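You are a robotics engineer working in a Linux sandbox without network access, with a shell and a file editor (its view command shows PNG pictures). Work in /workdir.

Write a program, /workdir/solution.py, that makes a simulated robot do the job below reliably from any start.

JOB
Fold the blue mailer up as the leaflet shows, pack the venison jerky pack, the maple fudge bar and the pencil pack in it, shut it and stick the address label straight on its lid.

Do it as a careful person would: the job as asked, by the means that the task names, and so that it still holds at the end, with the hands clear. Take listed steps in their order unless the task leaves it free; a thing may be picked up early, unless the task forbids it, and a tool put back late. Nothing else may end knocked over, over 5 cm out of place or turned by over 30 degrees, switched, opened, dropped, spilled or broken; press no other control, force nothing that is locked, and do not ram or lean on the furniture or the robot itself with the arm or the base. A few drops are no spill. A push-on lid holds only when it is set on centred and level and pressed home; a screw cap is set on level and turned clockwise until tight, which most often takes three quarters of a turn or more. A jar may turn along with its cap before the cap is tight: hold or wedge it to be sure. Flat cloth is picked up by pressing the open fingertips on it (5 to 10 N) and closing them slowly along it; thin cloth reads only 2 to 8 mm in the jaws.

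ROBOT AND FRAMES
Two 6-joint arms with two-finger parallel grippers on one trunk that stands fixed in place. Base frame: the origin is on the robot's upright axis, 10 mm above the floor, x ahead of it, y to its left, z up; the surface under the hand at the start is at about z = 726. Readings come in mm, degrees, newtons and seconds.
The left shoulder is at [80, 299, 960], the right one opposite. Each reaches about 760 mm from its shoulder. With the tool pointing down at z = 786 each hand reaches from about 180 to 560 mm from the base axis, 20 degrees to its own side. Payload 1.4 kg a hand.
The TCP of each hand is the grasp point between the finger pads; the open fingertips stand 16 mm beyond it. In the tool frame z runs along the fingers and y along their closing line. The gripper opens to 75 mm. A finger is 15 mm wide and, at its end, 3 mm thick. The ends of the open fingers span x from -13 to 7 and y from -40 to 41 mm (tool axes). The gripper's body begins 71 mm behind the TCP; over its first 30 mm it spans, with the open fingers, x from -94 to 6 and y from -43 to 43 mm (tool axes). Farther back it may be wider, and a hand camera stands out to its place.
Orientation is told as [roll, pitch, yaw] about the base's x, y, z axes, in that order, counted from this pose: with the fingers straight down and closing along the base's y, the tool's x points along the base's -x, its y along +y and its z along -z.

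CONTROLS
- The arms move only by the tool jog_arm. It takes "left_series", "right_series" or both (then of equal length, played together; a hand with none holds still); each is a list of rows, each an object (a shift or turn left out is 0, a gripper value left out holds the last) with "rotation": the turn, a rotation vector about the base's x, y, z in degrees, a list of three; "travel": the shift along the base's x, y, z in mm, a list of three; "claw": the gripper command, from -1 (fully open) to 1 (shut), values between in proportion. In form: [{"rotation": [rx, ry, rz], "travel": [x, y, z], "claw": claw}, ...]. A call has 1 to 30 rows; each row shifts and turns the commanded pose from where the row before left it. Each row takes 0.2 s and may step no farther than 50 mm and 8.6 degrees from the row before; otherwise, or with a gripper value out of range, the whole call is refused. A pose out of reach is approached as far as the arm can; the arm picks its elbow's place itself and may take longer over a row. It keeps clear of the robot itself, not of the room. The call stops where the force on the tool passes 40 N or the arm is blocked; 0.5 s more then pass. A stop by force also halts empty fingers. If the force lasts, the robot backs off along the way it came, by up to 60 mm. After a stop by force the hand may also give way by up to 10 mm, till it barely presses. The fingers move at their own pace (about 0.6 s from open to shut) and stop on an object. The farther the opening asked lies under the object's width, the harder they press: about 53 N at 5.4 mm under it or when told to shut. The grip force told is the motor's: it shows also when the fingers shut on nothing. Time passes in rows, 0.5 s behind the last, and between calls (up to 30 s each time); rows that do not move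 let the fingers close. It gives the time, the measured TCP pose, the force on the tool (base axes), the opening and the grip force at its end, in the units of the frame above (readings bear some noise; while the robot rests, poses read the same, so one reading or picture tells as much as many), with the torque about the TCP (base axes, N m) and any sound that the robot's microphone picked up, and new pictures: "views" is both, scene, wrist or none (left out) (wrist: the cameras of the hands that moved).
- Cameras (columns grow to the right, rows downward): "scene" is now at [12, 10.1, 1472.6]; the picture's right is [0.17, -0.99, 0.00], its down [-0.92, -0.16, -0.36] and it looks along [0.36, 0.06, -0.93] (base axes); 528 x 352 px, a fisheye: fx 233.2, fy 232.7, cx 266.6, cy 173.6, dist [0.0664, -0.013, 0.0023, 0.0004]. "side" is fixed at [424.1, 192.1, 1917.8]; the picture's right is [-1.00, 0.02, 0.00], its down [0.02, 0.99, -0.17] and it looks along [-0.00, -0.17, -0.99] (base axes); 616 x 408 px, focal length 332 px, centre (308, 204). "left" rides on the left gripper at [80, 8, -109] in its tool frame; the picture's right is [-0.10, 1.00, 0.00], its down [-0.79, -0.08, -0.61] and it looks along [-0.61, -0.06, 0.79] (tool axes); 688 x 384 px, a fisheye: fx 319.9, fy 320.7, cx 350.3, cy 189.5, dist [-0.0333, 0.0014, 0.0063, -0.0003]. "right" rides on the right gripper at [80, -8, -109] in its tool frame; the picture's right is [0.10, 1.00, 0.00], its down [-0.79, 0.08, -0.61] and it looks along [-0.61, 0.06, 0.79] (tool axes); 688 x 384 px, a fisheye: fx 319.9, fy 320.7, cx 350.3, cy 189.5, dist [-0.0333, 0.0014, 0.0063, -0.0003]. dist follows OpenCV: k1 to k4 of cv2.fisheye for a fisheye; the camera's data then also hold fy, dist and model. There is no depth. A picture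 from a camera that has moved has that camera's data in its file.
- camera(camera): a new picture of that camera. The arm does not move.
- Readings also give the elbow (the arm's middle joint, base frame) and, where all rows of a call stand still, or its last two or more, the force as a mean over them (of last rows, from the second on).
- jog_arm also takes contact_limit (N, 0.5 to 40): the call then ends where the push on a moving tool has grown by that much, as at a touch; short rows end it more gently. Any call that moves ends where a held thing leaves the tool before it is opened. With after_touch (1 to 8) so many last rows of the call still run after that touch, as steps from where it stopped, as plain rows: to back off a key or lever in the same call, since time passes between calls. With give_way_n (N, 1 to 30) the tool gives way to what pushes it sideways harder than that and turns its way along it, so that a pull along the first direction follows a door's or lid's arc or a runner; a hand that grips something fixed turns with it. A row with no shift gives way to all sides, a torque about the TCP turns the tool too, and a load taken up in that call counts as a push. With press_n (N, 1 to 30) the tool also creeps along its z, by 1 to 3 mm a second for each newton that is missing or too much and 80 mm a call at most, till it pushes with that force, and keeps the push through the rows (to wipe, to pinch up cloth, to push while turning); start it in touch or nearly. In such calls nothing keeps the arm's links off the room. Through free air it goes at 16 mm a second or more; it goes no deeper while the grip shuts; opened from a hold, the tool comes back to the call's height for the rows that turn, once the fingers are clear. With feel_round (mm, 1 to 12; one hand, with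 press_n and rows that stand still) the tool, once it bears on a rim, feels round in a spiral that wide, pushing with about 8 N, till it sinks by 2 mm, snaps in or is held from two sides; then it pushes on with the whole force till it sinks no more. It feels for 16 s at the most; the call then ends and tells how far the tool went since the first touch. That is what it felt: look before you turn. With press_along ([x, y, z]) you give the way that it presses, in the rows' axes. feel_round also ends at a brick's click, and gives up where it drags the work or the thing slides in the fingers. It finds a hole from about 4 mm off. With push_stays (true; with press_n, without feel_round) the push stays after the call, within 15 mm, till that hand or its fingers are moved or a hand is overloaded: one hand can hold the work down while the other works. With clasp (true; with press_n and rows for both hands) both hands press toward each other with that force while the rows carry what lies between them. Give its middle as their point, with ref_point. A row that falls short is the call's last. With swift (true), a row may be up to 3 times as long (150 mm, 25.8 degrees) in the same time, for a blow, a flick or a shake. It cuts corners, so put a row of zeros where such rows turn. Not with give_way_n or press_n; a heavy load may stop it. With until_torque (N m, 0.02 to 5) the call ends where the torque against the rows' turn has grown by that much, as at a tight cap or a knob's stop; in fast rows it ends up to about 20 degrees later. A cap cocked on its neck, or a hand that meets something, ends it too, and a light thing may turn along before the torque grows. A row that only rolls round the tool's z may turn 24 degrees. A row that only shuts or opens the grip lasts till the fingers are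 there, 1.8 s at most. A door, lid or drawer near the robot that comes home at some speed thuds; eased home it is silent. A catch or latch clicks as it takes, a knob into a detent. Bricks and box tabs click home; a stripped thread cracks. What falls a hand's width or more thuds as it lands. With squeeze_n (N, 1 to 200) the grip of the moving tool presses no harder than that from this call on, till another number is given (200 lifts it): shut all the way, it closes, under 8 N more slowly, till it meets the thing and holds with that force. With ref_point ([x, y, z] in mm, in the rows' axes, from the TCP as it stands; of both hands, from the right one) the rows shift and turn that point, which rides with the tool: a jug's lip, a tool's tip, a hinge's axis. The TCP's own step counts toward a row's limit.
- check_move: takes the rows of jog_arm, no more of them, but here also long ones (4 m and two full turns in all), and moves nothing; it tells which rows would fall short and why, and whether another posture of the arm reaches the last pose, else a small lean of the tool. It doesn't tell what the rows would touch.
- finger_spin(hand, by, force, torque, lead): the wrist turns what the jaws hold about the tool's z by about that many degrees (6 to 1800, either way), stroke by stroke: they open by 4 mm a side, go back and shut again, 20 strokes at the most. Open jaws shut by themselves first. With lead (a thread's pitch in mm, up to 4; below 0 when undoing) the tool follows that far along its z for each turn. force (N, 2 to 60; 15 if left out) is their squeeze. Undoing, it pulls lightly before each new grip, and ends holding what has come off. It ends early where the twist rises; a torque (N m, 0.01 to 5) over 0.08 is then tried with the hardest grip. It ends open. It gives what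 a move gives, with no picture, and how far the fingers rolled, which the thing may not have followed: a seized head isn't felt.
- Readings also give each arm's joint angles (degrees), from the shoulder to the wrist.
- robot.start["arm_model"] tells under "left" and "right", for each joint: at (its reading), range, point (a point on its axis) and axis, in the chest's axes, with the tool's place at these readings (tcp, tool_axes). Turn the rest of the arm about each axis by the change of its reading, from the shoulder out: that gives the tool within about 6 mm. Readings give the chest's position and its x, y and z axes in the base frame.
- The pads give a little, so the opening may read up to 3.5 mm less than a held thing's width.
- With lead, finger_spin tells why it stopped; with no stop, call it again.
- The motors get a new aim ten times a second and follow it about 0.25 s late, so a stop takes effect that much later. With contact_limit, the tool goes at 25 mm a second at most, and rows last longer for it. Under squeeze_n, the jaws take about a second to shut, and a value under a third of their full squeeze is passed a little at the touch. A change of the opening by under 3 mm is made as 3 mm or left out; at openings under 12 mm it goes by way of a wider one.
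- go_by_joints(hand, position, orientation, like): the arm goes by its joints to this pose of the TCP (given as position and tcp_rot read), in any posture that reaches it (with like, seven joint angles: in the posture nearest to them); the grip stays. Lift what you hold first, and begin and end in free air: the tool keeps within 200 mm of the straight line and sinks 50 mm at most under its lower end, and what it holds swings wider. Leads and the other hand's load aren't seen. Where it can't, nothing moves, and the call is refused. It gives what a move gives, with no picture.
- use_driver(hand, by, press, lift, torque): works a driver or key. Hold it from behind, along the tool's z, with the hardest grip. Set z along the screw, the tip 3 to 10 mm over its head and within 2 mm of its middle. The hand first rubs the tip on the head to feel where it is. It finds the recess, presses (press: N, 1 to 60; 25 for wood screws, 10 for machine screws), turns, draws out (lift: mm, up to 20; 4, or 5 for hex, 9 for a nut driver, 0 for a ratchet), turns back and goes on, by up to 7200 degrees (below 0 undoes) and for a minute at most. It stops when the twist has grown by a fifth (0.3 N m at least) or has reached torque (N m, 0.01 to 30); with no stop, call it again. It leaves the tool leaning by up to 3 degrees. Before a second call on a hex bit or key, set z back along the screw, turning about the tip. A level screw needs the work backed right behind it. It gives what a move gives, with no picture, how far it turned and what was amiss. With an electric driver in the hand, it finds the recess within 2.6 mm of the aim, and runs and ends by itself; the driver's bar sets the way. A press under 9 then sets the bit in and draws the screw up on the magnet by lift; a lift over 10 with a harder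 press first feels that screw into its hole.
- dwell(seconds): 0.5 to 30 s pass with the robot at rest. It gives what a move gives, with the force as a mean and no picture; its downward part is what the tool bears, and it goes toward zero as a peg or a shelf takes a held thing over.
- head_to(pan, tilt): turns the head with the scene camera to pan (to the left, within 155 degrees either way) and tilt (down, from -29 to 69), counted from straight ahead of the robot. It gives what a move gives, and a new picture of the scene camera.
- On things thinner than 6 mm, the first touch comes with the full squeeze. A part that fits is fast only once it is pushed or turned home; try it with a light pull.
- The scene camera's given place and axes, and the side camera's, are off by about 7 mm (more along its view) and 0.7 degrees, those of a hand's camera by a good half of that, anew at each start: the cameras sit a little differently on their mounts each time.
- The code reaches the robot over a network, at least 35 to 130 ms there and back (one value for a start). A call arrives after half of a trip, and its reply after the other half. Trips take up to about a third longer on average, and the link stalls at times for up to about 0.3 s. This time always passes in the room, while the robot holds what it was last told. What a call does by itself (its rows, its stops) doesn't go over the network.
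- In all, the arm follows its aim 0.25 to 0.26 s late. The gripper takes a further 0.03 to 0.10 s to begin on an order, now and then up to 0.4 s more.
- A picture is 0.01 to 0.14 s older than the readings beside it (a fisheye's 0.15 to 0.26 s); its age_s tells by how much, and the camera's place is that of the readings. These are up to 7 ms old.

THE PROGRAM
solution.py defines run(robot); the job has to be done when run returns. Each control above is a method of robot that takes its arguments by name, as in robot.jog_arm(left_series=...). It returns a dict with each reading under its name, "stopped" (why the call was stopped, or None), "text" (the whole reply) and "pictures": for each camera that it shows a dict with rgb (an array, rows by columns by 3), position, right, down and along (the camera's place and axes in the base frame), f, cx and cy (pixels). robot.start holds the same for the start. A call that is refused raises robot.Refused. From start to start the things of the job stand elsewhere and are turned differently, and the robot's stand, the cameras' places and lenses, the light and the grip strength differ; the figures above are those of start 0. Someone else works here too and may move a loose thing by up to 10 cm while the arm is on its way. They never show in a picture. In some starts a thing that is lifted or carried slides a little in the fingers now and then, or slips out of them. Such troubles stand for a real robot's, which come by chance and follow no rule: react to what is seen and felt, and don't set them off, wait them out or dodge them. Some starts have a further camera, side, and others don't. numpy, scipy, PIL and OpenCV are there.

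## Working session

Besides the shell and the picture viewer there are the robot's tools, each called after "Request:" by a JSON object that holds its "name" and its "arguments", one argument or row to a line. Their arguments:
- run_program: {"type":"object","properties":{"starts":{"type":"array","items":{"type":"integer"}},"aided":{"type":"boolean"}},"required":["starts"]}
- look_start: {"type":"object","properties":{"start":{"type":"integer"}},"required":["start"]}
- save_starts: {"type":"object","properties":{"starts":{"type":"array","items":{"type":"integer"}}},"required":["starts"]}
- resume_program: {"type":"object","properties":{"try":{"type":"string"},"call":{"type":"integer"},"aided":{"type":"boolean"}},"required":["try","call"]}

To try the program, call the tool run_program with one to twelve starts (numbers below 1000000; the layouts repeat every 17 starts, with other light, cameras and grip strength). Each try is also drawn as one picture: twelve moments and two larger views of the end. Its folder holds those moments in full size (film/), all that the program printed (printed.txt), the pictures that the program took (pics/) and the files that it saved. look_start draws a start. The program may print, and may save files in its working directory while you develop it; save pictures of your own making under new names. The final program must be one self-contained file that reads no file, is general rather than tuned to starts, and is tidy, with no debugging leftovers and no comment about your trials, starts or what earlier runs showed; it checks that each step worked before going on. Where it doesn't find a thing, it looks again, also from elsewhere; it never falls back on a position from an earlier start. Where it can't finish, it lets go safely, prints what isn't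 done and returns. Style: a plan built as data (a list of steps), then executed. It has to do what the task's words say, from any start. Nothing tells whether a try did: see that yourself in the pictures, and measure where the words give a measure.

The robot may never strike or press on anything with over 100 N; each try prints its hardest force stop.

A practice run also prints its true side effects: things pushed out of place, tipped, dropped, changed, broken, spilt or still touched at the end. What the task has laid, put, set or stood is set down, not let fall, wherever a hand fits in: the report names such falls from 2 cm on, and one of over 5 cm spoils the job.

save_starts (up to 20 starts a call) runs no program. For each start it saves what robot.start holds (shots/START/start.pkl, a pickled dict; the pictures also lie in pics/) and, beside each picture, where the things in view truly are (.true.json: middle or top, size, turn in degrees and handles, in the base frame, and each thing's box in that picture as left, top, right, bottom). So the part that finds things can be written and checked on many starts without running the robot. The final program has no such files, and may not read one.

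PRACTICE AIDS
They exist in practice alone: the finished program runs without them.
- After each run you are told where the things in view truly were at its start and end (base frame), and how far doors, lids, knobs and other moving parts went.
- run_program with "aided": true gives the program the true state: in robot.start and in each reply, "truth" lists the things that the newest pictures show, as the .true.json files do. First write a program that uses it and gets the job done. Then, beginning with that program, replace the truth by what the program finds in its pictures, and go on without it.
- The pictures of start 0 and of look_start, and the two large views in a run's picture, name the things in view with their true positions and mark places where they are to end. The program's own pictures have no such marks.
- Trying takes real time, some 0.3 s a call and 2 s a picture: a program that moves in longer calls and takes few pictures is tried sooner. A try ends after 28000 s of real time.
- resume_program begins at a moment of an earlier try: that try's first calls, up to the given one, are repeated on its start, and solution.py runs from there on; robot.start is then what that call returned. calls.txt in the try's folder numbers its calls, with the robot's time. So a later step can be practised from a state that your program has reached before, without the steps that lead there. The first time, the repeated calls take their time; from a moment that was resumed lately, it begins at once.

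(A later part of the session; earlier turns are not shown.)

```bash
cd /workdir; cat src/f_plan.py src/z_dev.py mk.py
```

```text
# ---------------------------------------------------------------- the acts of each step

go, fly, peek, expect, grip, holds = (partial(act, verb) for verb in ("move", "travel", "peek", "expect", "grip", "holds"))
ONE_CARD = (0.7, 9)


def pause(side, seconds):
    return Aim(side, rows=round(5 * seconds))


def swing(hinge, flat, up=UP):
    """Places on a flap that turns about its hinge from `flat` toward `up`, or `behind` it."""
    def place(angle, radius, behind=0.0):
        c, s = np.cos(angle * RAD), np.sin(angle * RAD)
        return hinge + np.multiply(flat, radius * c + behind * s) + np.multiply(up, radius * s - behind * c)

    return place


def sweep(start, end, pitch):
    return np.linspace(start, end, int(np.ceil(abs(end - start) / pitch)) + 1)


def press(side, place, force):
    return go(Aim(side, place + 7 * UP), Aim(side, place, pace=4), Aim(side, push=down(force)))


def over(side, place, rise=80):
    """A shut hand above the place where it is to hold the mailer down."""
    return Aim(side, place + rise * UP, hold_rot(0, 15, side * 22), 0, TIP)


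def lift_off(side, place, rise=80):
    return go(Aim(side, push=NO_PUSH), Aim(side, place + rise * UP))


def pinch_up(side, part, place, outward, rot, finger):
    """Press one fingertip down by a crease, catch the flap's edge with the other, and rock it up."""
    width = 2 * abs(finger[1])
    return [fly(Aim(side, place + 45 * UP, rot(3.2), width, finger)), peek(side),
            press(side, place, 22),
            go(Aim(side, place - 2 * np.array(outward), jaws=width - 18), pause(side, 1.2),
               Aim(side, rot=rot(-2), rows=18), squeeze_n=9),
            go(Aim(side, rot=rot(-35)), pause(side, 4)), expect({part: 20}),
            go(Aim(side, jaws=OPEN, rows=3), Aim(side, rot=rot(-10), push=NO_PUSH),
               Aim(side, place + 4 * np.array(outward) + 50 * UP), squeeze_n=200)]


def start_front(job):
    return pinch_up(RIGHT, "front", [55, -61, 2.5], [0, -1, 0], lambda lean: hold_rot(90, lean), [0, -37.5, 16])


def fold_front(job):
    """Push the wall far over, so that it springs back to upright."""
    wall, hold, now = swing([55, -59, 1.5], [0, -1, 0]), [-70, 45, 3], job.belief.angle("front")

    def pushing(angle):
        rot = rot_y(25) @ hold_rot(90, np.interp(angle, [20, 90], [8, 0]))
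        return Aim(RIGHT, wall(angle, 65 + (angle - 20) / 14, 1) - 13 * UP, rot, OPEN, [0, 37.5, 16])

    first = np.clip(now - 15, 20, 80)
    entry = pushing(first).at + [0, -16, -4]
    return [fly(pushing(first)._replace(at=entry + 55 * UP), over(LEFT, hold)), peek(LEFT, RIGHT),
            press(LEFT, hold, 30),
            go(Aim(RIGHT, entry, pace=12), Aim(RIGHT, entry + [0, 14, 0], pace=6), *map(pushing, sweep(first, 90, 10))),
            go(*[Aim(RIGHT, wall(a, 59, 1.5), push=wall(a, 0, -7) - wall(a, 0)) for a in sweep(100, 163, 10)],
               pause(RIGHT, 5)),
            expect({"front": 92, ("front ear", LEFT): -38, ("front ear", RIGHT): -38}),
            go(*[Aim(RIGHT, wall(a, 59, 1.5), push=NO_PUSH) for a in sweep(150, 85, 20)], Aim(RIGHT, [55, -75, 110])),
            lift_off(LEFT, hold)]


def fold_front_ear(side, job):
    part, hold = ("front ear", side), [-side * 125, 25, 3]
    tilt = rot_x(90 - job.belief.angle("front"))
    ear, now = swing([side * 95, -59, 1.5] + tilt @ (43.5 * UP), [side, 0, 0], [0, 1, 0]), job.belief.angle(part)

    def holding(angle, rise=0, **more):
        return Aim(side, ear(angle, 35) + rise * UP, hold_rot(side * (max(angle, 12) - 90)), **more)

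    first = max(now, 12)
    return [fly(holding(now, 65, jaws=OPEN if now < 30 else 30, point=TIP), over(-side, hold)), peek(LEFT, RIGHT),
            press(-side, hold, 30), go(holding(now, pace=20)),
            go(holding(first, jaws=14, rows=4)), grip([side], 12, ONE_CARD, "the ear"),
            go(*map(holding, sweep(first, 144, 6)), pause(side, 5)), expect({part: 87}),
            go(*map(holding, sweep(138, 90, 6)), Aim(side, jaws=20, rows=2), holding(90, 65), squeeze_n=200),
            lift_off(-side, hold)]


def start_back_ear(side, job):
    return pinch_up(side, ("back ear", side), [side * 86, 85, 2.5], [side, 0, 0],
                    lambda lean: rot_y(side * lean) @ hold_rot(0, 24), [6, side * 35, 16])


def fold_back_ear(side, job):
    part, hold = ("back ear", side), [-side * 55, 80, 3]
    ear, first = swing([side * 95, 85, 1.5], [side, 0, 0]), np.clip(job.belief.angle(part) - 15, 20, 80)
    rot = rot_y(side * 10) @ hold_rot(0, 20)

    def pushing(angle):
        return Aim(side, ear(angle, 50 + (angle - 20) / 18, 1) - 11 * UP, rot, 60, [6, -side * 30, 16])

    entry = pushing(first).at + [side * 14, 0, -2.7]
    return [fly(pushing(first)._replace(at=entry + 45 * UP), over(-side, hold)), peek(LEFT, RIGHT),
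            press(-side, hold, 20),
            go(Aim(side, entry, pace=12), Aim(side, entry - [side * 13, 0, 0], pace=6), *map(pushing, sweep(first, 90, 10))),
            go(*[Aim(side, ear(a, 43)) for a in sweep(100, 150, 10)], pause(side, 5)), expect({part: 88}),
            go(*[Aim(side, ear(a, 43, 1.5)) for a in sweep(140, 80, 20)], Aim(side, [side * 110, 85, 100])),
            lift_off(-side, hold)]


def crank(side, angle, lean, rise=0, **more):
    """A hand at a back ear, by which it turns the back wall."""
    place = swing([side * 95, 59, 1.5], [0, 1, 0])(angle + 40, 46)
    return Aim(side, place + rise * np.array([0, -0.3, 1]), hold_rot(0, lean), **more)


def take_crank(side, angle, lean):
    return [fly(crank(side, angle, lean, 55, jaws=34, point=TIP)), peek(side),
            go(crank(side, angle, lean, pace=15)), grip([side], 200, ONE_CARD, "the back ear")]


def at_wall(side, u, z, lean=None, jaws=None, **more):
    """A hand in the middle of a side wall, its wrist leaning outward."""
    return Aim(side, np.array([side * u, -4, z]), None if lean is None else rot_y(side * lean) @ hold_rot(0, 30), jaws, **more)


def roll_wall(side, meanwhile=()):
    """With a finger under the flap: raise the outer wall, bend the rest over the ears, and press the tabs home."""
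    outer, inner = swing([98, 0, 1.5], [1, 0, 0]), swing([98, 0, 74.5], UP, [-1, 0, 0])

    def straddle(inside, outside=None, **more):
        across = np.array([65, -37.5]) if outside is None else np.subtract(outside, inside)
        jaws = min(norm(across), OPEN)
        return at_wall(side, *(inside + unit(across) * jaws / 2), np.arctan2(-across[1], across[0]) / RAD, jaws, **more)

    return [go(*[at_wall(side, *outer(angle, 130)[::2], pace=12) for angle in sweep(20, 50, 10)],
               *[at_wall(side, *outer(angle, 128)[::2], 30, pace=15) for angle in sweep(60, 97, 10)]),
            expect({("outer", side): 90}),
            go(at_wall(side, *inner(30, 52)[::2], pace=3), pause(side, 1.6)),
            go(straddle(inner(30, 52)[::2], rows=4, pace=3), pause(side, 0.4),
               straddle(inner(45, 52)[::2], pace=3), pause(side, 1.6)),
            go(*[straddle(inner(angle, 52)[::2], pace=5) for angle in (60, 75)]), *meanwhile,
            expect({("ridge", side): 90, ("inner", side): 90, ("front ear", side): 90, ("back ear", side): 90}),
            go(straddle((44, 72), (104, 42), pace=5), straddle((47, 50), (99, 34), pace=6),
               straddle((58, 28), (99, 24), pace=6), straddle((68, 15), (100, 15), pace=6), pause(side, 0.4)),
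            go(at_wall(side, 90, 16, 2, 18, pace=10), pause(side, 0.2), at_wall(side, 95, 16, 4, 0), pause(side, 0.8)),
            go(at_wall(side, 94, 16, 0, 14), pause(side, 0.4), at_wall(side, 94, 10, pace=3),
               Aim(side, push=down(18)), pause(side, 1.6)),
            act("heard_tabs", side)]


def fold_left_wall(job):
    """The hands crank the back wall up by turns.  The right one keeps hold of it,
    and lifts the blank so that the left one gets under the side flap."""
    now = job.belief.angle("back")
    taken = 55 if now < 35 else min(now, 86)

    def holding(angle, **more):
        return crank(RIGHT, angle, angle - min(taken, 50), **more)

    raising = take_crank(RIGHT, taken, taken - min(taken, 50))
    if now < 35:
        raising = [*take_crank(LEFT, now, 0), go(*[crank(LEFT, angle, angle - now) for angle in sweep(now, taken, 5)]),
                   expect({"back": taken}), *raising, go(Aim(LEFT, jaws=30, rows=3), crank(LEFT, taken, 35, 55))]
    lifted = holding(92, pace=12)
    return [*raising, go(*map(holding, sweep(taken, 92, 5))), expect({"back": 90}),
            fly(at_wall(LEFT, 275, 30, 40, 0, point=TIP)),
            go(lifted._replace(at=lifted.at + 45 * UP, rot=rot_y(4) @ lifted.rot)),
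            go(at_wall(LEFT, 265, 12, pace=15), at_wall(LEFT, 228, 11, pace=15), at_wall(LEFT, 229, 18),
               holding(86, pace=12), Aim(RIGHT, push=down(8))),
            holds(RIGHT, ONE_CARD, "the back ear"), expect({("outer", LEFT): 9, "back": 86}), peek(LEFT, HEAD),
            *roll_wall(LEFT, [go(holding(91, push=down(12)))]),
            go([Aim(side, jaws=jaws, push=NO_PUSH, rows=3) for side, jaws in ((LEFT, 30), (RIGHT, 14))],
               [at_wall(LEFT, 95, 110), holding(91, rise=65)])]


def fold_right_wall(job):
    """The left hand tips the box by its left wall so that the right gets under its flap."""
    return [fly(at_wall(LEFT, 95, 105, 0, 34, point=TIP), at_wall(RIGHT, 266, 60, 30, 0, point=TIP)), peek(LEFT, RIGHT),
            go(at_wall(LEFT, 95, 35, pace=20)), grip([LEFT], 200, (5, 13), "the left wall"),
            go(at_wall(LEFT, 103, 37, 14), at_wall(RIGHT, 255, 50), at_wall(RIGHT, 215, 50, pace=15),
               [at_wall(RIGHT, 220, 48), at_wall(LEFT, 95, 35, 0, rows=12)], Aim(LEFT, push=down(15))),
            *roll_wall(RIGHT),
            go([Aim(side, jaws=30, push=NO_PUSH, rows=3) for side in SIDES], [at_wall(side, 95, 110) for side in SIDES])]


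def calibrate(job):
    return [act("calibrate")]


def known(fact):
    return lambda job: fact in job.facts


PLAN = [
    Step("find the blank and learn the arms' errors", calibrate, test=known("calibrated")),
    Step("lift the front wall's edge", start_front, {"front": (10, 120)}),
    Step("fold the front wall up", fold_front, {"front": (82, 105), **{("front ear", side): (-60, 120) for side in SIDES}}),
    *[Step(f"fold the {NAME[side]} front ear in", partial(fold_front_ear, side), {("front ear", side): (70, 110)})
      for side in (RIGHT, LEFT)],
    *[step for side in (RIGHT, LEFT) for step in (
        Step(f"lift the {NAME[side]} back ear's edge", partial(start_back_ear, side), {("back ear", side): (10, 120)}),
        Step(f"fold the {NAME[side]} back ear in", partial(fold_back_ear, side), {("back ear", side): (70, 110)}))],
    Step("fold the back wall and the left wall", fold_left_wall, {"back": (82, 98), ("outer", LEFT): (82, 98)}, known(("latched", LEFT))),
    Step("fold the right wall", fold_right_wall, {("outer", RIGHT): (82, 98)}, known(("latched", RIGHT))),
]


def run(robot):
    job = Job(robot)
    undone = job.perform(PLAN)
    for step in undone:
        print("Not done:", step.name)


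# ================================================================ development wrapper
import pickle, base64, zlib, time, traceback
np.set_printoptions(precision=1, suppress=True, linewidth=220)
TN = {'front': 'front wall', 'back': 'back wall', 'lid': 'lid', 'tuck': 'tuck flap', 'front ear': 'front ear', 'back ear': 'back ear', 'wing': 'lid wing', 'outer': 'outer wall', 'ridge': 'wall top', 'inner': 'inner wall'}
def tname(p): return 'blue mailer ' + (TN[p] if isinstance(p, str) else NAME[p[1]] + ' ' + TN[p[0]])
def short(n): return ''.join(w[0] for w in n.split()[2:])
def log(*a):
    with open('log.txt', 'a') as f: _print(*a, file=f)
_print = print
def print(*a): log('!!', *a); _print(*a)
class Halt(BaseException): pass
_Job = Job
class Job(_Job):
    n = 0; t = 0; T = {}; cur = None
    def call(self, control, **k):
        r = super().call(control, **k); self.n += 1; self.t = r.get('t', self.t); out = []
        for t in r.get('truth') or []:
            old = self.T.get(t['name'], {})
            if 'now' in t:
                if abs(t['now'] - old.get('now', 0)) > 1.5: out.append('%s=%.0f' % (short(t['name']), t['now']))
            elif 'tilt' in t and old and any(t[k] != old[k] for k in ('centre', 'yaw', 'tilt')): out.insert(0, '%s%s y%.0f t%s' % (t['name'][:4], [int(x) for x in t['centre']], t['yaw'], t['tilt']))
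            self.T[t['name']] = t
        if r.get('stopped') or 'out of reach' in r['text']: out.append(str([l[:160] for l in r['text'].split('\n') if 'stopped' in l or 'reach' in l][:2]))
        if r.get('heard'): out.append('heard ' + str(r['heard']))
        if out: log('     ', self.n, ' '.join(out))
        return r
    def move(self, *steps, frame=None, **k):
        F = frame or self.belief.frame
        try: return super().move(*steps, frame=frame, **k)
        finally:
            for s in sorted({a.side for st in steps for a in ([st] if isinstance(st, Aim) else st)}):
                a = self.arms[s]; w = forward(s, self.belief.from_reading(s, a.wanted.reading, a.wanted.push)); p = self.place_of(s, F)
                log('  ', self.n, 't%.0f' % self.t, NAME[s][0], p, 'err', p - F.to_local(w.tcp + w.rot @ a.wanted.point), 'F', a.force @ F.axes, 'g', a.opening)
            if self.cur in DEV.get('film', ()):
                for s in DEV.get('cams', SIDES): self.picture(s)
    def play(self, rows, **k):
        rows = list(rows); cur = {s: a.wanted for s, a in self.arms.items()}; m = 99
        for row in rows:
            cur.update(row); A, B = [arm_balls(forward(s, cur[s].reading), hand_balls(round(cur[s].jaws))) for s in SIDES]
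            m = min(m, (cdist(A[:, :3], B[:, :3]) - B[:, 3] - A[:, 3:]).min())
        if m < 18: log('   arms %.0f' % m)
        return super().play(rows, **k)
    def picture(self, side):
        v = super().picture(side)
        if 'fake' not in self.robot.start:
            pickle.dump(dict(side=side, picture=v.picture, reading=v.reading, push=v.push, cast=self.casts[side], balls=np.vstack([self.balls(LEFT), self.balls(RIGHT)]), mean=self.belief.mean.copy(), mounts=self.belief.mounts, T=dict(self.T), step=self.cur), open('p%03d_%s.pkl' % (self.n, NAME[side][0]), 'wb'))
        return v
    def report(self, tag):
        B = self.belief; t = self.T.get('blue mailer'); f = np.r_[B.frame.origin, B.frame.yaw]
        log('  ', self.n, tag, f, 'err', f - [*t['centre'], t['yaw']] + [0, 0, 1, 0] if t else '', ' '.join('%s %.0f/%.0f' % (short(tname(p)), B.angle(p), self.T.get(tname(p), {}).get('now', np.nan)) for p in PARTS[1:] if abs(B.angle(p) - self.T.get(tname(p), {}).get('now', 0)) > 3), 'fit %.2f' % FIT[0])
    def peek(self, *a):
        try: super().peek(*a)
        finally: self.report('peek')
    def inspect(self, *a):
        try: super().inspect(*a)
        finally: self.report('inspect %.2f' % self.belief.agreement(self.views or []))
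    def shift(self, goal):
        log('   drag to', goal.origin, round(goal.yaw)); super().shift(goal)
    def make_room(self, coming):
        super().make_room(coming); log('   spare %.0f' % Needs(coming[0]).spare(self.belief.frame, self.clutter), 'lying %.0f' % self.clutter.distance(card_points(*self.belief.poses())).min())
    def attempt(self, step, later):
        self.cur = PLAN.index(step)
        S = {k: v for k, v in vars(self).items() if k not in ('robot', 'views', 'arms', 'belief', 'places')}
        S['clutter'] = np.int16(self.clutter.heights); S['T'] = dict(self.T)
        pickle.dump((S, vars(self.belief), {s: {**vars(a), 'wanted': tuple(a.wanted)} for s, a in self.arms.items()}, {k: (f.origin, f.yaw) for k, f in self.places.items()}), open('state_%02d_%03d.pkl' % (self.cur, self.n), 'wb'))
        log('== %d %s  call %d t%.0f' % (self.cur, step.name, self.n, self.t))
        if self.cur >= DEV.get('stop', 99): raise Halt
        TRIES[self.cur] = TRIES.get(self.cur, 0) + 1
        if TRIES[self.cur] > DEV.get('tries', 9): raise Halt
        super().attempt(step, later)
FIT = [0]; TRIES = {}
_update = Belief.update
def _upd(self, *a):
    FIT[0] = _update(self, *a); return FIT[0]
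Belief.update = _upd
def restore(job, state):
    S, B, A, P = state; vars(job).update(S); vars(job.belief).update(B); job.clutter = Clutter(job.clutter, job.belief.table)
    for s in SIDES: vars(job.arms[s]).update(A[s]); job.arms[s].wanted = Row(*A[s]['wanted'])
    job.places = {k: Frame(*f) for k, f in P.items()}
_run = run
def run(robot):
    try:
        if 'state' not in DEV: return _run(robot)
        job = Job.__new__(Job); job.robot = robot; job.belief = Belief(None); job.arms = {s: Arm.__new__(Arm) for s in SIDES}; job.views = [None]; job.earlier = None
        restore(job, pickle.loads(zlib.decompress(base64.b64decode(DEV['state']))))
        job.earlier = job.belief.mean.copy()
        if 'experiment' in globals(): return experiment(job)
        for step in job.perform(PLAN[DEV.get('at', job.cur):]): print('Not done:', step.name)
    except Halt: log('halt')
    except Exception: log(traceback.format_exc()); _print("CRASHED, see log.txt")
"""mk.py [final] [from=RUN_startN:STEP] [stop=N] [tries=N] [film=3,4] [cams=-1,1]"""
import sys,glob,base64,zlib,py_compile
F=sorted(glob.glob('/workdir/src/[a-y]_*.py')); s=''.join(open(f).read() for f in F); D={}; X=''
for a in sys.argv[1:]:
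    k,_,v=a.partition('=')
    if k=='from':
        r,st=v.split(':'); st,_,i=st.partition('.'); f=sorted(glob.glob(f'/workdir/runs/{r.replace("_","_start")}/state_{int(st):02d}_*.pkl'))[int(i or 0)]
        D['state']=base64.b64encode(zlib.compress(open(f,'rb').read())).decode(); print('resume',f.split('/')[-2],'call',int(f[:-4].split('_')[-1]))
    elif k=='exp': X=open(v).read()
    elif k!='final': D[k]=eval(v+',') if k in('film','cams') else eval(v)
if 'final' not in sys.argv: s+='\nDEV = %r\n'%D+open('/workdir/src/z_dev.py').read()+X
open('/workdir/solution.py','w').write(s); py_compile.compile('/workdir/solution.py',doraise=True)
import runpy; runpy.run_path('/workdir/solution.py')
```

```bash
cd /workdir; ls exp; cat exp/e5.py | tail -90; echo ------; cat exp/e6.py | tail -80; echo -----; cat exp/e7.py | tail -60
```

```text
c1.py
cal11.py
cal16.py
cal3.py
e1.py
e2.py
e3.py
e4.py
e5.py
e5_old.py
e6.py
e7.py
lib0.py
lib1.py
state.py
x1.py
x2.py
def H(s,*a,**k): return R(*a,**k) if s>0 else L(*a,**k)
def hold(d,s,u=35,v=25,F=30):
    d.go(H(s,[s*u,v,120],O(0,s*10,0),0,TIP),H(s,[s*u,v,10]),H(s,[s*u,v,3],v=4),H(s,None,None,None,None,DN(F)),tag='hold')
def away(d,s,v=0):
    p=d.at(HS[s>0])
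    d.go(H(s,None,None,None,None,Z0),H(s,[p[0],p[1],130]),H(s,[s*220,v,130],O(),None,TIP),tag='away',views='wrist')
def front1(d):
    U=55
    d.go(M(R([U,-60,150],O(90,1.5,-90),75,[0,-37.5,16]),L([-85,45,80],O(0,25,180),0)),R([U,-61,10]),R([U,-61,3],v=4),R(None,None,None,None,DN(20)),R(),tag='down')
    d.go(R([U,-59,3],None,0,n=3),R(n=4),squeeze_n=10,tag='close',views='wrist')
    d.go(R(None,O(90,33,90)),R(n=20),tag='r33',views='wrist')
    d.go(R(None,None,75,n=3),R(None,O(90,10,90),None,None,Z0),R([U,-65,60]),tag='rel',views='wrist',squeeze_n=200)
    d.frame()
def front2(d):
    U=55; P=arc([U,-59,1.5],[0,-1,0])
    d.go(R([U,-137,60],RY(25)@O(90,8,-90),75,[0,37.5,16])); hold(d,-1)
    d.go(R([U,-137,40],RY(25)@O(90,8,-90),75,[0,37.5,16]),R([U,-137,5],v=12),R([U,-123,5],v=6),*[R(P(a,65+(a-20)/14,1)-[0,0,13],RY(25)@O(90,8-(a-20)*8/70,-90)) for a in range(20,91,10)],tag='a90',views='wrist')
    d.go(*[R(P(a,59,1.5)) for a in range(100,151,10)],R(n=24),tag='150',views='wrist')
    d.go(*[R(P(a,59,1.5)) for a in range(140,79,-20)],R([U,-75,110]),tag='rel',views='wrist')
    d.frame()
def fear(d,s):
    P=arc([s*95,-59,45],[s,0,0],[0,1,0])
    d.go(H(s,P(0,35)+[0,-16,65],O(-s*78),75,TIP),H(s,P(0,35)+[0,-16,0],v=20),tag='ear',views='wrist')
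    d.go(H(s,P(12,35),None,0,n=5),H(s,n=4),squeeze_n=12,tag='grip')
    d.go(*[H(s,P(a,35),O(s*(a-90))) for a in range(18,145,6)],tag='144',views='wrist')
    d.dwell(5)
    d.go(*[H(s,P(a,35),O(s*(a-90))) for a in range(138,85,-6)],H(s,None,None,20,n=2),H(s,P(90,35)+[0,0,65]),tag='rel',views='wrist')
    d.frame()

def pinch(d,s,u,V,W=75,A=35,tilt=0):
    h=HS[s>0]; lean=3.0; Q=lambda l:RY(s*l)@RX(tilt)@O()
    d.go(H(s,[s*u,V,120],Q(lean),W,[6*(tilt>0),s*W/2,16]),H(s,[s*u,V,10]),H(s,[s*u,V,2.5],v=4),H(s,None,None,None,None,DN(22)),H(s,n=2),tag='down',squeeze_n=200)
    for i in range(0 if d.until else 6):
        Rm=d.read(h)[1]; F=np.array(d.r[h+'_ft_force'])@Rm; T=np.array(d.r[h+'_ft_torque'])@Rm
        share=s*1000*T[0]/F[2]/(W/2); log('   lean %.1f share %.2f'%(lean,share))
        if 0.3<share<0.8: break
        lean+=np.clip(share-0.55,-1,1)*0.9
        d.go(H(s,None,Q(lean)),H(s,n=2),tag='lvl')
    d.go(H(s,[s*(u-2),V,2.5],None,W-18,n=1),H(s,n=3),squeeze_n=9,tag='close',views='wrist')
    d.go(H(s,None,Q(-A)),H(s,n=18),tag='pinch',views='wrist')
    d.go(H(s,None,None,75,n=3),H(s,None,Q(-10),None,None,Z0),H(s,[s*(u+4),V,40]),tag='rel',views='wrist',squeeze_n=200)
    d.frame()
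def bear(d,s):
    V=85; P=arc([s*95,V,1.5],[s,0,0])
    pinch(d,s,86,V,70,tilt=8)
    if not d.until and d.T['blue mailer %s back ear'%HS[s>0]]['now']<8 and 'dry' not in d.r: raise Stop
    d.go(H(s,[s*156,V,40],O(0,s*10,0),60,[0,-s*30,16])); hold(d,-s,50,80,20)
    d.go(H(s,[s*156,V,4],v=12),H(s,[s*143,V,4],v=6),*[H(s,P(a,50+(a-20)/18,1)-[0,0,11]) for a in range(20,91,10)],tag='a90',views='wrist')
    d.go(*[H(s,P(a,43,0)) for a in range(100,151,10)],H(s,n=24),tag='150',views='wrist')
    d.go(*[H(s,P(a,43,1.5)) for a in range(140,79,-20)],H(s,[s*110,V,110]),tag='rel',views='wrist')
    away(d,-s); d.frame()
def crank(d,s,a0,a1,l0,rel):
    P=arc([s*95,59,1.5],[0,1,0]); r=46; b=40
    d.go(H(s,P(a0+b,r)+[0,-10,55],O(0,l0,90),30,TIP),H(s,P(a0+b,r),v=15),H(s,None,None,0,n=3),tag='grip',views='wrist',squeeze_n=200)
    d.go(*[H(s,P(a+b,r),O(0,l0-(a-a0),90)) for a in np.linspace(a0,a1,14)[1:]],H(s,n=15),tag='crank',views='wrist')
    if rel:
        d.go(*[H(s,P(a+b,r),O(0,l0-(a-a0),90)) for a in np.linspace(a1,a1*.55,6)[1:]],H(s,None,None,30,n=2),H(s,P(a1*.55+b,r)+[0,-20,50]),tag='rel',views='wrist')
        d.frame()


def roll(d,s):
    V=-4; Q=lambda l:RY(s*l)@RX(30)@O()
    def X(u,z,*a,**k): return H(s,[s*u,V,z],*a,**k)
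    C=arc([s*98,V,1.5],[s,0,0]); T=arc([s*98,V,74.5],[0,0,1],[-s,0,0])
    def G(pi,po):
        pi=np.array(pi,float);po=np.array(po,float); e=po-pi; w=min(np.hypot(*e),75); e/=np.hypot(*e); m=pi+e*w/2
        return X(m[0],m[1],Q(np.degrees(np.arctan2(-e[1],e[0]))),w)
    def GT(a,r=52): p=T(a,r); p=np.array([s*p[0],p[2]]); return G(p,p+[65,-37.5])
    d.go(*[H(s,C(a,130)) for a in (10,20,30,40,50)[1+s:]],v=10,tag='a50',views='wrist')
    d.go(*[H(s,C(a,128),Q(30)) for a in (60,70,80,90,97)],v=15,tag='a90',views='wrist')
    d.go(H(s,T(30,52)),H(s,n=8),v=3,tag='t30',views='wrist')
    d.go(M(GT(30),n=4),H(s,n=2),GT(45),H(s,n=8),v=3,tag='t45',views='wrist')
    d.go(GT(60),GT(75),G((44,72),(104,42)),v=5,tag='t90',views='wrist')
    d.go(G((47,50),(99,34)),G((58,28),(99,24)),G((68,15),(100,15)),H(s,n=2),v=6,tag='e',views='wrist')
    d.go(X(90,16,Q(2),18),H(s),X(95,16,Q(4),0),H(s,n=4),v=10,tag='f',views='wrist')
    d.go(X(94,16,Q(0),14),H(s,n=2),X(94,10,v=3),H(s,None,None,None,None,DN(18)),H(s,n=8),tag='press',views='wrist')

def WG(s,a,l,w=48,h=66,dv=0,op=None,tilt=29):
    r=np.radians(a); p=np.array([s*(87+w*np.cos(r)),-w*np.sin(r),h])
    return H(s,RX(l)@p+[0,59+dv,74.5],RX(l)@RZ(s*(90-a))@RX(tilt)@O(),op,TIP)
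def W2(*a,n=1,v=30,**k): return M(WG(1,*a,**k),WG(-1,*a,**k),n=n,v=v)
def main(d):
    B=dict(fw=90,bw=90,lfe=90,rfe=90,lbe=90,rbe=90,low=90,row=90,lwt=90,rwt=90,liw=90,riw=90)
    d.frame(); d.ex('llw rlw',**B)
    d.go(M(R([190,30,170]),L([-190,30,170])),W2(0,0,75,115,op=30),W2(0,0,v=12),W2(0,0,op=0,n=4),tag='grip',views='both')
    d.go(*[W2(a,0) for a in range(4,93,4)],W2(92,0,n=5),tag='wings',views='both')
    for l0 in (0,15,30):
        d.ex('llw rlw',l=l0+2); d.c=d.c+d.M@[0,25,0]
        d.go(*[W2(92,l0+l,dv=(l-15)*25/15) for l in range(3,16,3)],tag='lid',views='both')
------
        d.go(H(s,None,Q(lean)),H(s,n=2),tag='lvl')
    d.go(H(s,[s*(u-2),V,2.5],None,W-18,n=1),H(s,n=3),squeeze_n=9,tag='close',views='wrist')
    d.go(H(s,None,Q(-A)),H(s,n=18),tag='pinch',views='wrist')
    d.go(H(s,None,None,75,n=3),H(s,None,Q(-10),None,None,Z0),H(s,[s*(u+4),V,40]),tag='rel',views='wrist',squeeze_n=200)
    d.frame()
def bear(d,s):
    V=85; P=arc([s*95,V,1.5],[s,0,0])
    pinch(d,s,86,V,70,tilt=8)
    if not d.until and d.T['blue mailer %s back ear'%HS[s>0]]['now']<8 and 'dry' not in d.r: raise Stop
    d.go(H(s,[s*156,V,40],O(0,s*10,0),60,[0,-s*30,16])); hold(d,-s,50,80,20)
    d.go(H(s,[s*156,V,4],v=12),H(s,[s*143,V,4],v=6),*[H(s,P(a,50+(a-20)/18,1)-[0,0,11]) for a in range(20,91,10)],tag='a90',views='wrist')
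    d.go(*[H(s,P(a,43,0)) for a in range(100,151,10)],H(s,n=24),tag='150',views='wrist')
    d.go(*[H(s,P(a,43,1.5)) for a in range(140,79,-20)],H(s,[s*110,V,110]),tag='rel',views='wrist')
    away(d,-s); d.frame()
def crank(d,s,a0,a1,l0,rel):
    P=arc([s*95,59,1.5],[0,1,0]); r=46; b=40
    d.go(H(s,P(a0+b,r)+[0,-10,55],O(0,l0,90),30,TIP),H(s,P(a0+b,r),v=15),H(s,None,None,0,n=3),tag='grip',views='wrist',squeeze_n=200)
    d.go(*[H(s,P(a+b,r),O(0,l0-(a-a0),90)) for a in np.linspace(a0,a1,14)[1:]],H(s,n=15),tag='crank',views='wrist')
    if rel:
        d.go(*[H(s,P(a+b,r),O(0,l0-(a-a0),90)) for a in np.linspace(a1,a1*.55,6)[1:]],H(s,None,None,30,n=2),H(s,P(a1*.55+b,r)+[0,-20,50]),tag='rel',views='wrist')
        d.frame()


def roll(d,s):
    V=-4; Q=lambda l:RY(s*l)@RX(30)@O()
    def X(u,z,*a,**k): return H(s,[s*u,V,z],*a,**k)
    C=arc([s*98,V,1.5],[s,0,0]); T=arc([s*98,V,74.5],[0,0,1],[-s,0,0])
    def G(pi,po):
        pi=np.array(pi,float);po=np.array(po,float); e=po-pi; w=min(np.hypot(*e),75); e/=np.hypot(*e); m=pi+e*w/2
        return X(m[0],m[1],Q(np.degrees(np.arctan2(-e[1],e[0]))),w)
    def GT(a,r=52): p=T(a,r); p=np.array([s*p[0],p[2]]); return G(p,p+[65,-37.5])
    d.go(*[H(s,C(a,130)) for a in (10,20,30,40,50)[1+s:]],v=10,tag='a50',views='wrist')
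    d.go(*[H(s,C(a,128),Q(30)) for a in (60,70,80,90,97)],v=15,tag='a90',views='wrist')
    d.go(H(s,T(30,52)),H(s,n=8),v=3,tag='t30',views='wrist')
    d.go(M(GT(30),n=4),H(s,n=2),GT(45),H(s,n=8),v=3,tag='t45',views='wrist')
    d.go(GT(60),GT(75),G((44,72),(104,42)),v=5,tag='t90',views='wrist')
    d.go(G((47,50),(99,34)),G((58,28),(99,24)),G((68,15),(100,15)),H(s,n=2),v=6,tag='e',views='wrist')
    d.go(X(90,16,Q(2),18),H(s),X(95,16,Q(4),0),H(s,n=4),v=10,tag='f',views='wrist')
    d.go(X(94,16,Q(0),14),H(s,n=2),X(94,10,v=3),H(s,None,None,None,None,DN(18)),H(s,n=8),tag='press',views='wrist')

def WG(s,a,l,w=48,h=66,dv=0,op=None,tilt=29):
    r=np.radians(a); p=np.array([s*(87+w*np.cos(r)),-w*np.sin(r),h])
    return H(s,RX(l)@p+[0,59+dv,74.5],RX(l)@RZ(s*(90-a))@RX(tilt)@O(),op,TIP)
def W2(*a,n=1,v=30,**k): return M(WG(1,*a,**k),WG(-1,*a,**k),n=n,v=v)
def CP(dl,ph,s=37.5,U=10,F=None,op=None):
    a,b=np.radians([dl,ph]); K=np.array([59-114.5*np.cos(a),74.5+114.5*np.sin(a)])
    pr=K+s*np.array([np.cos(a),-np.sin(a)])+1.3*np.array([np.sin(a),np.cos(a)])
    pf=K-s*np.array([np.cos(b),np.sin(b)])+1.3*np.array([-np.sin(b),np.cos(b)])
    m=(pr+pf)/2; e=pr-pf; l=np.degrees(np.arctan2(e[1],e[0]))
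    return R([U,*m],RX(l)@O(90),min(75,np.hypot(*e)) if op is None else op,TIP,None if F is None else RX(l)@np.array(DN(F)))
def anvil(ph):
    b=np.radians(ph); a=np.radians(np.arange(0,18.4,.1))
    return np.degrees(a[np.argmin(abs((114.5*np.sin(a)+.5)*np.cos(b)-(119.3-114.5*np.cos(a))*np.sin(b)-1.3))])
def main(d):
    B=dict(fw=90,bw=90,lfe=90,rfe=90,lbe=90,rbe=90,low=90,row=90,lwt=90,rwt=90,liw=90,riw=90,llw=90,rlw=90,l=45)
    d.ex('llw rlw',**B); U=10
    LP=arc([U,59,74.5],[0,-1,0])
    d.go(M(WG(1,92,45,op=12),n=3),WG(1,92,45,50,100),R([125,-40,115]),R([190,-20,170],RX(30)@O(20)),R([150,-20,215],RX(15)@O(90),75),R(LP(45,152,-14),RX(12)@O(90),75,[0,37.5,16]),R(LP(45,152,-1.3),v=8),tag='top',views='both')
    d.go(M(WG(-1,92,45,op=12),n=3),WG(-1,92,45,50,100),L([-125,-40,115]),L([-200,-40,130],RY(-30)@O(-90)),tag='leave',views='both')
    d.frame(); d.ex('l tf',l=90)
    d.go(*[R(LP(a,152,-1.3)) for a in range(40,0,-5)],CP(0.5,0),tag='flat',views='both')
    d.frame(); d.ex('l tf lwt low liw llw lbe')
    d.go(L([-150,35,130],RY(-20)@O(),0),L([-95,35,90]),L([-95,35,75],v=6),L(None,None,None,None,DN(25)),tag='pin',views='both')
    d.frame()
    U=-10
    def T(v,z,l,F=None,**k): return R([U,v,z],RX(l)@RY(30)@O(90),0,TIP,None if F is None else [0,F,0],**k)
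    A=arc([U,-55.5,80],[0,-1,0],[0,0,-1])
    d.go(M(R([10,-60,100]),L(None,None,None,None,DN(25))),T(-104,95,15),*[M(T(*A(a,48,4)[1:],15+a/4),v=8) for a in range(0,41,10)],R(n=15),tag='b50',views='both')
    d.go(T(*A(15,50)[1:],20),T(-132,66,20),T(-130,38,20),T(-112,38,22),v=15,tag='round',views='both')
    d.go(T(-107,42,22,3),T(-102,52,22,5),T(-95,66,20,5),v=5,tag='up',views='both')
    d.go(T(-85,78,20),T(-68,80,20,4),v=5,tag='in1',views='both')
    d.go(T(-48,80,20),R(n=5),v=5,tag='in2',views='both')
    d.go(T(-45,62,20),T(-45,62,20,1),v=5,tag='dn1',views='both')
    P=arc([-72,59,74.5],[0,-1,0]); d.ex('',l=44,tf=112)
    d.go(L(None,None,None,None,Z0),L([-115,30,110]),L([-115,20,160],RY(-28)@O()),L(P(56,70,-3)),tag='over',views='both')
    d.ex('l tf')
    d.go(*[L(P(a,70,-3)) for a in (50,45,40,35,30,26)],v=5,tag='lid',views='both')
    d.go(M(T(-52,84,20,0),L(P(20,70,-3)),v=5),T(-75,100,20),T(-75,130,20),R([160,-60,150]),tag='out',views='both')
    d.go(*[L(P(a,70,-3)) for a in (15,10,5,0)],L(None,None,None,None,DN(15)),L(n=5),v=5,tag='home',views='both')
    d.go(L(None,None,None,None,Z0),L([-90,-10,130]),L([-200,-40,130],RY(-30)@O(-90)),tag='end',views='both')
-----
def main(d):
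    d.c=np.array([381,-385,726.]); d.M=RZ(-88); d.ex(' '.join(['base','fw','bw','l','tf']+[a+b for a in 'lr' for b in ('fe','be','lw','ow','wt','iw')]))
    l=30; Q=RX(l)@RY(35)@O(-90); n=RX(l)@[0,-1,0]
    def T(v,z,w,**k): return R(np.array([0,v,z])+n*w/2,Q,w,[-8,0,16],**k)
    d.go(R([-100,-10,170],O(0),40),R([0,-10,170],O(-90)),T(-45,130,40),T(-45,81,40),tag='pre',views='both')
    d.go(T(-21,79,40),T(-21,77,20),R(n=2),v=6,tag='in',views='wrist')
    d.go(T(-21,76,12,n=2),T(-21,75.5,0,n=2),R(n=4),tag='grip',views='wrist')
    d.go(T(-21,90,0),v=3,tag='l15',views='wrist')
    d.go(T(-15,110,0),v=3,tag='l35',views='wrist')
    d.go(T(-5,135,0),v=4,tag='l60',views='wrist')
    d.go(T(-5,175,0),v=6,tag='l100',views='both')
    d.c=np.array([462,-19,726.]); d.M=RZ(-82); U=15
    d.ex('',fw=90,bw=90,lfe=90,rfe=90,lbe=90,rbe=90,low=90,row=90,lwt=90,rwt=90,liw=90,riw=90,llw=90,rlw=90,l=91,tf=90)
    def T(v,z,l,w=0,**k): return R([U,v,z],RX(l)@RY(35)@O(-90),w,[-8,0,16],**k)
    d.go(T(-37,170,45),M(T(-28,125,60),L([-90,10,130],RY(-30)@O(-90),0)),tag='above',views='both')
    d.go(T(-30,106,60),v=4,tag='z90',views='both')
    d.go(T(-33,94,60),v=3,tag='z80',views='both')
    d.go(L([U,32,100]),L([U,32,78],v=5),L(None,None,None,None,DN(8)),L(n=5),tag='press',views='both')
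    d.go(T(-33,97,60,10,n=3),R(n=2),tag='open',views='both')
    d.go(T(-70,105,60,10),v=4,tag='back',views='both')
    d.go(M(T(-85,120,60,10),L(None,None,None,None,Z0)),L([-60,10,130]),tag='off',views='both')
```

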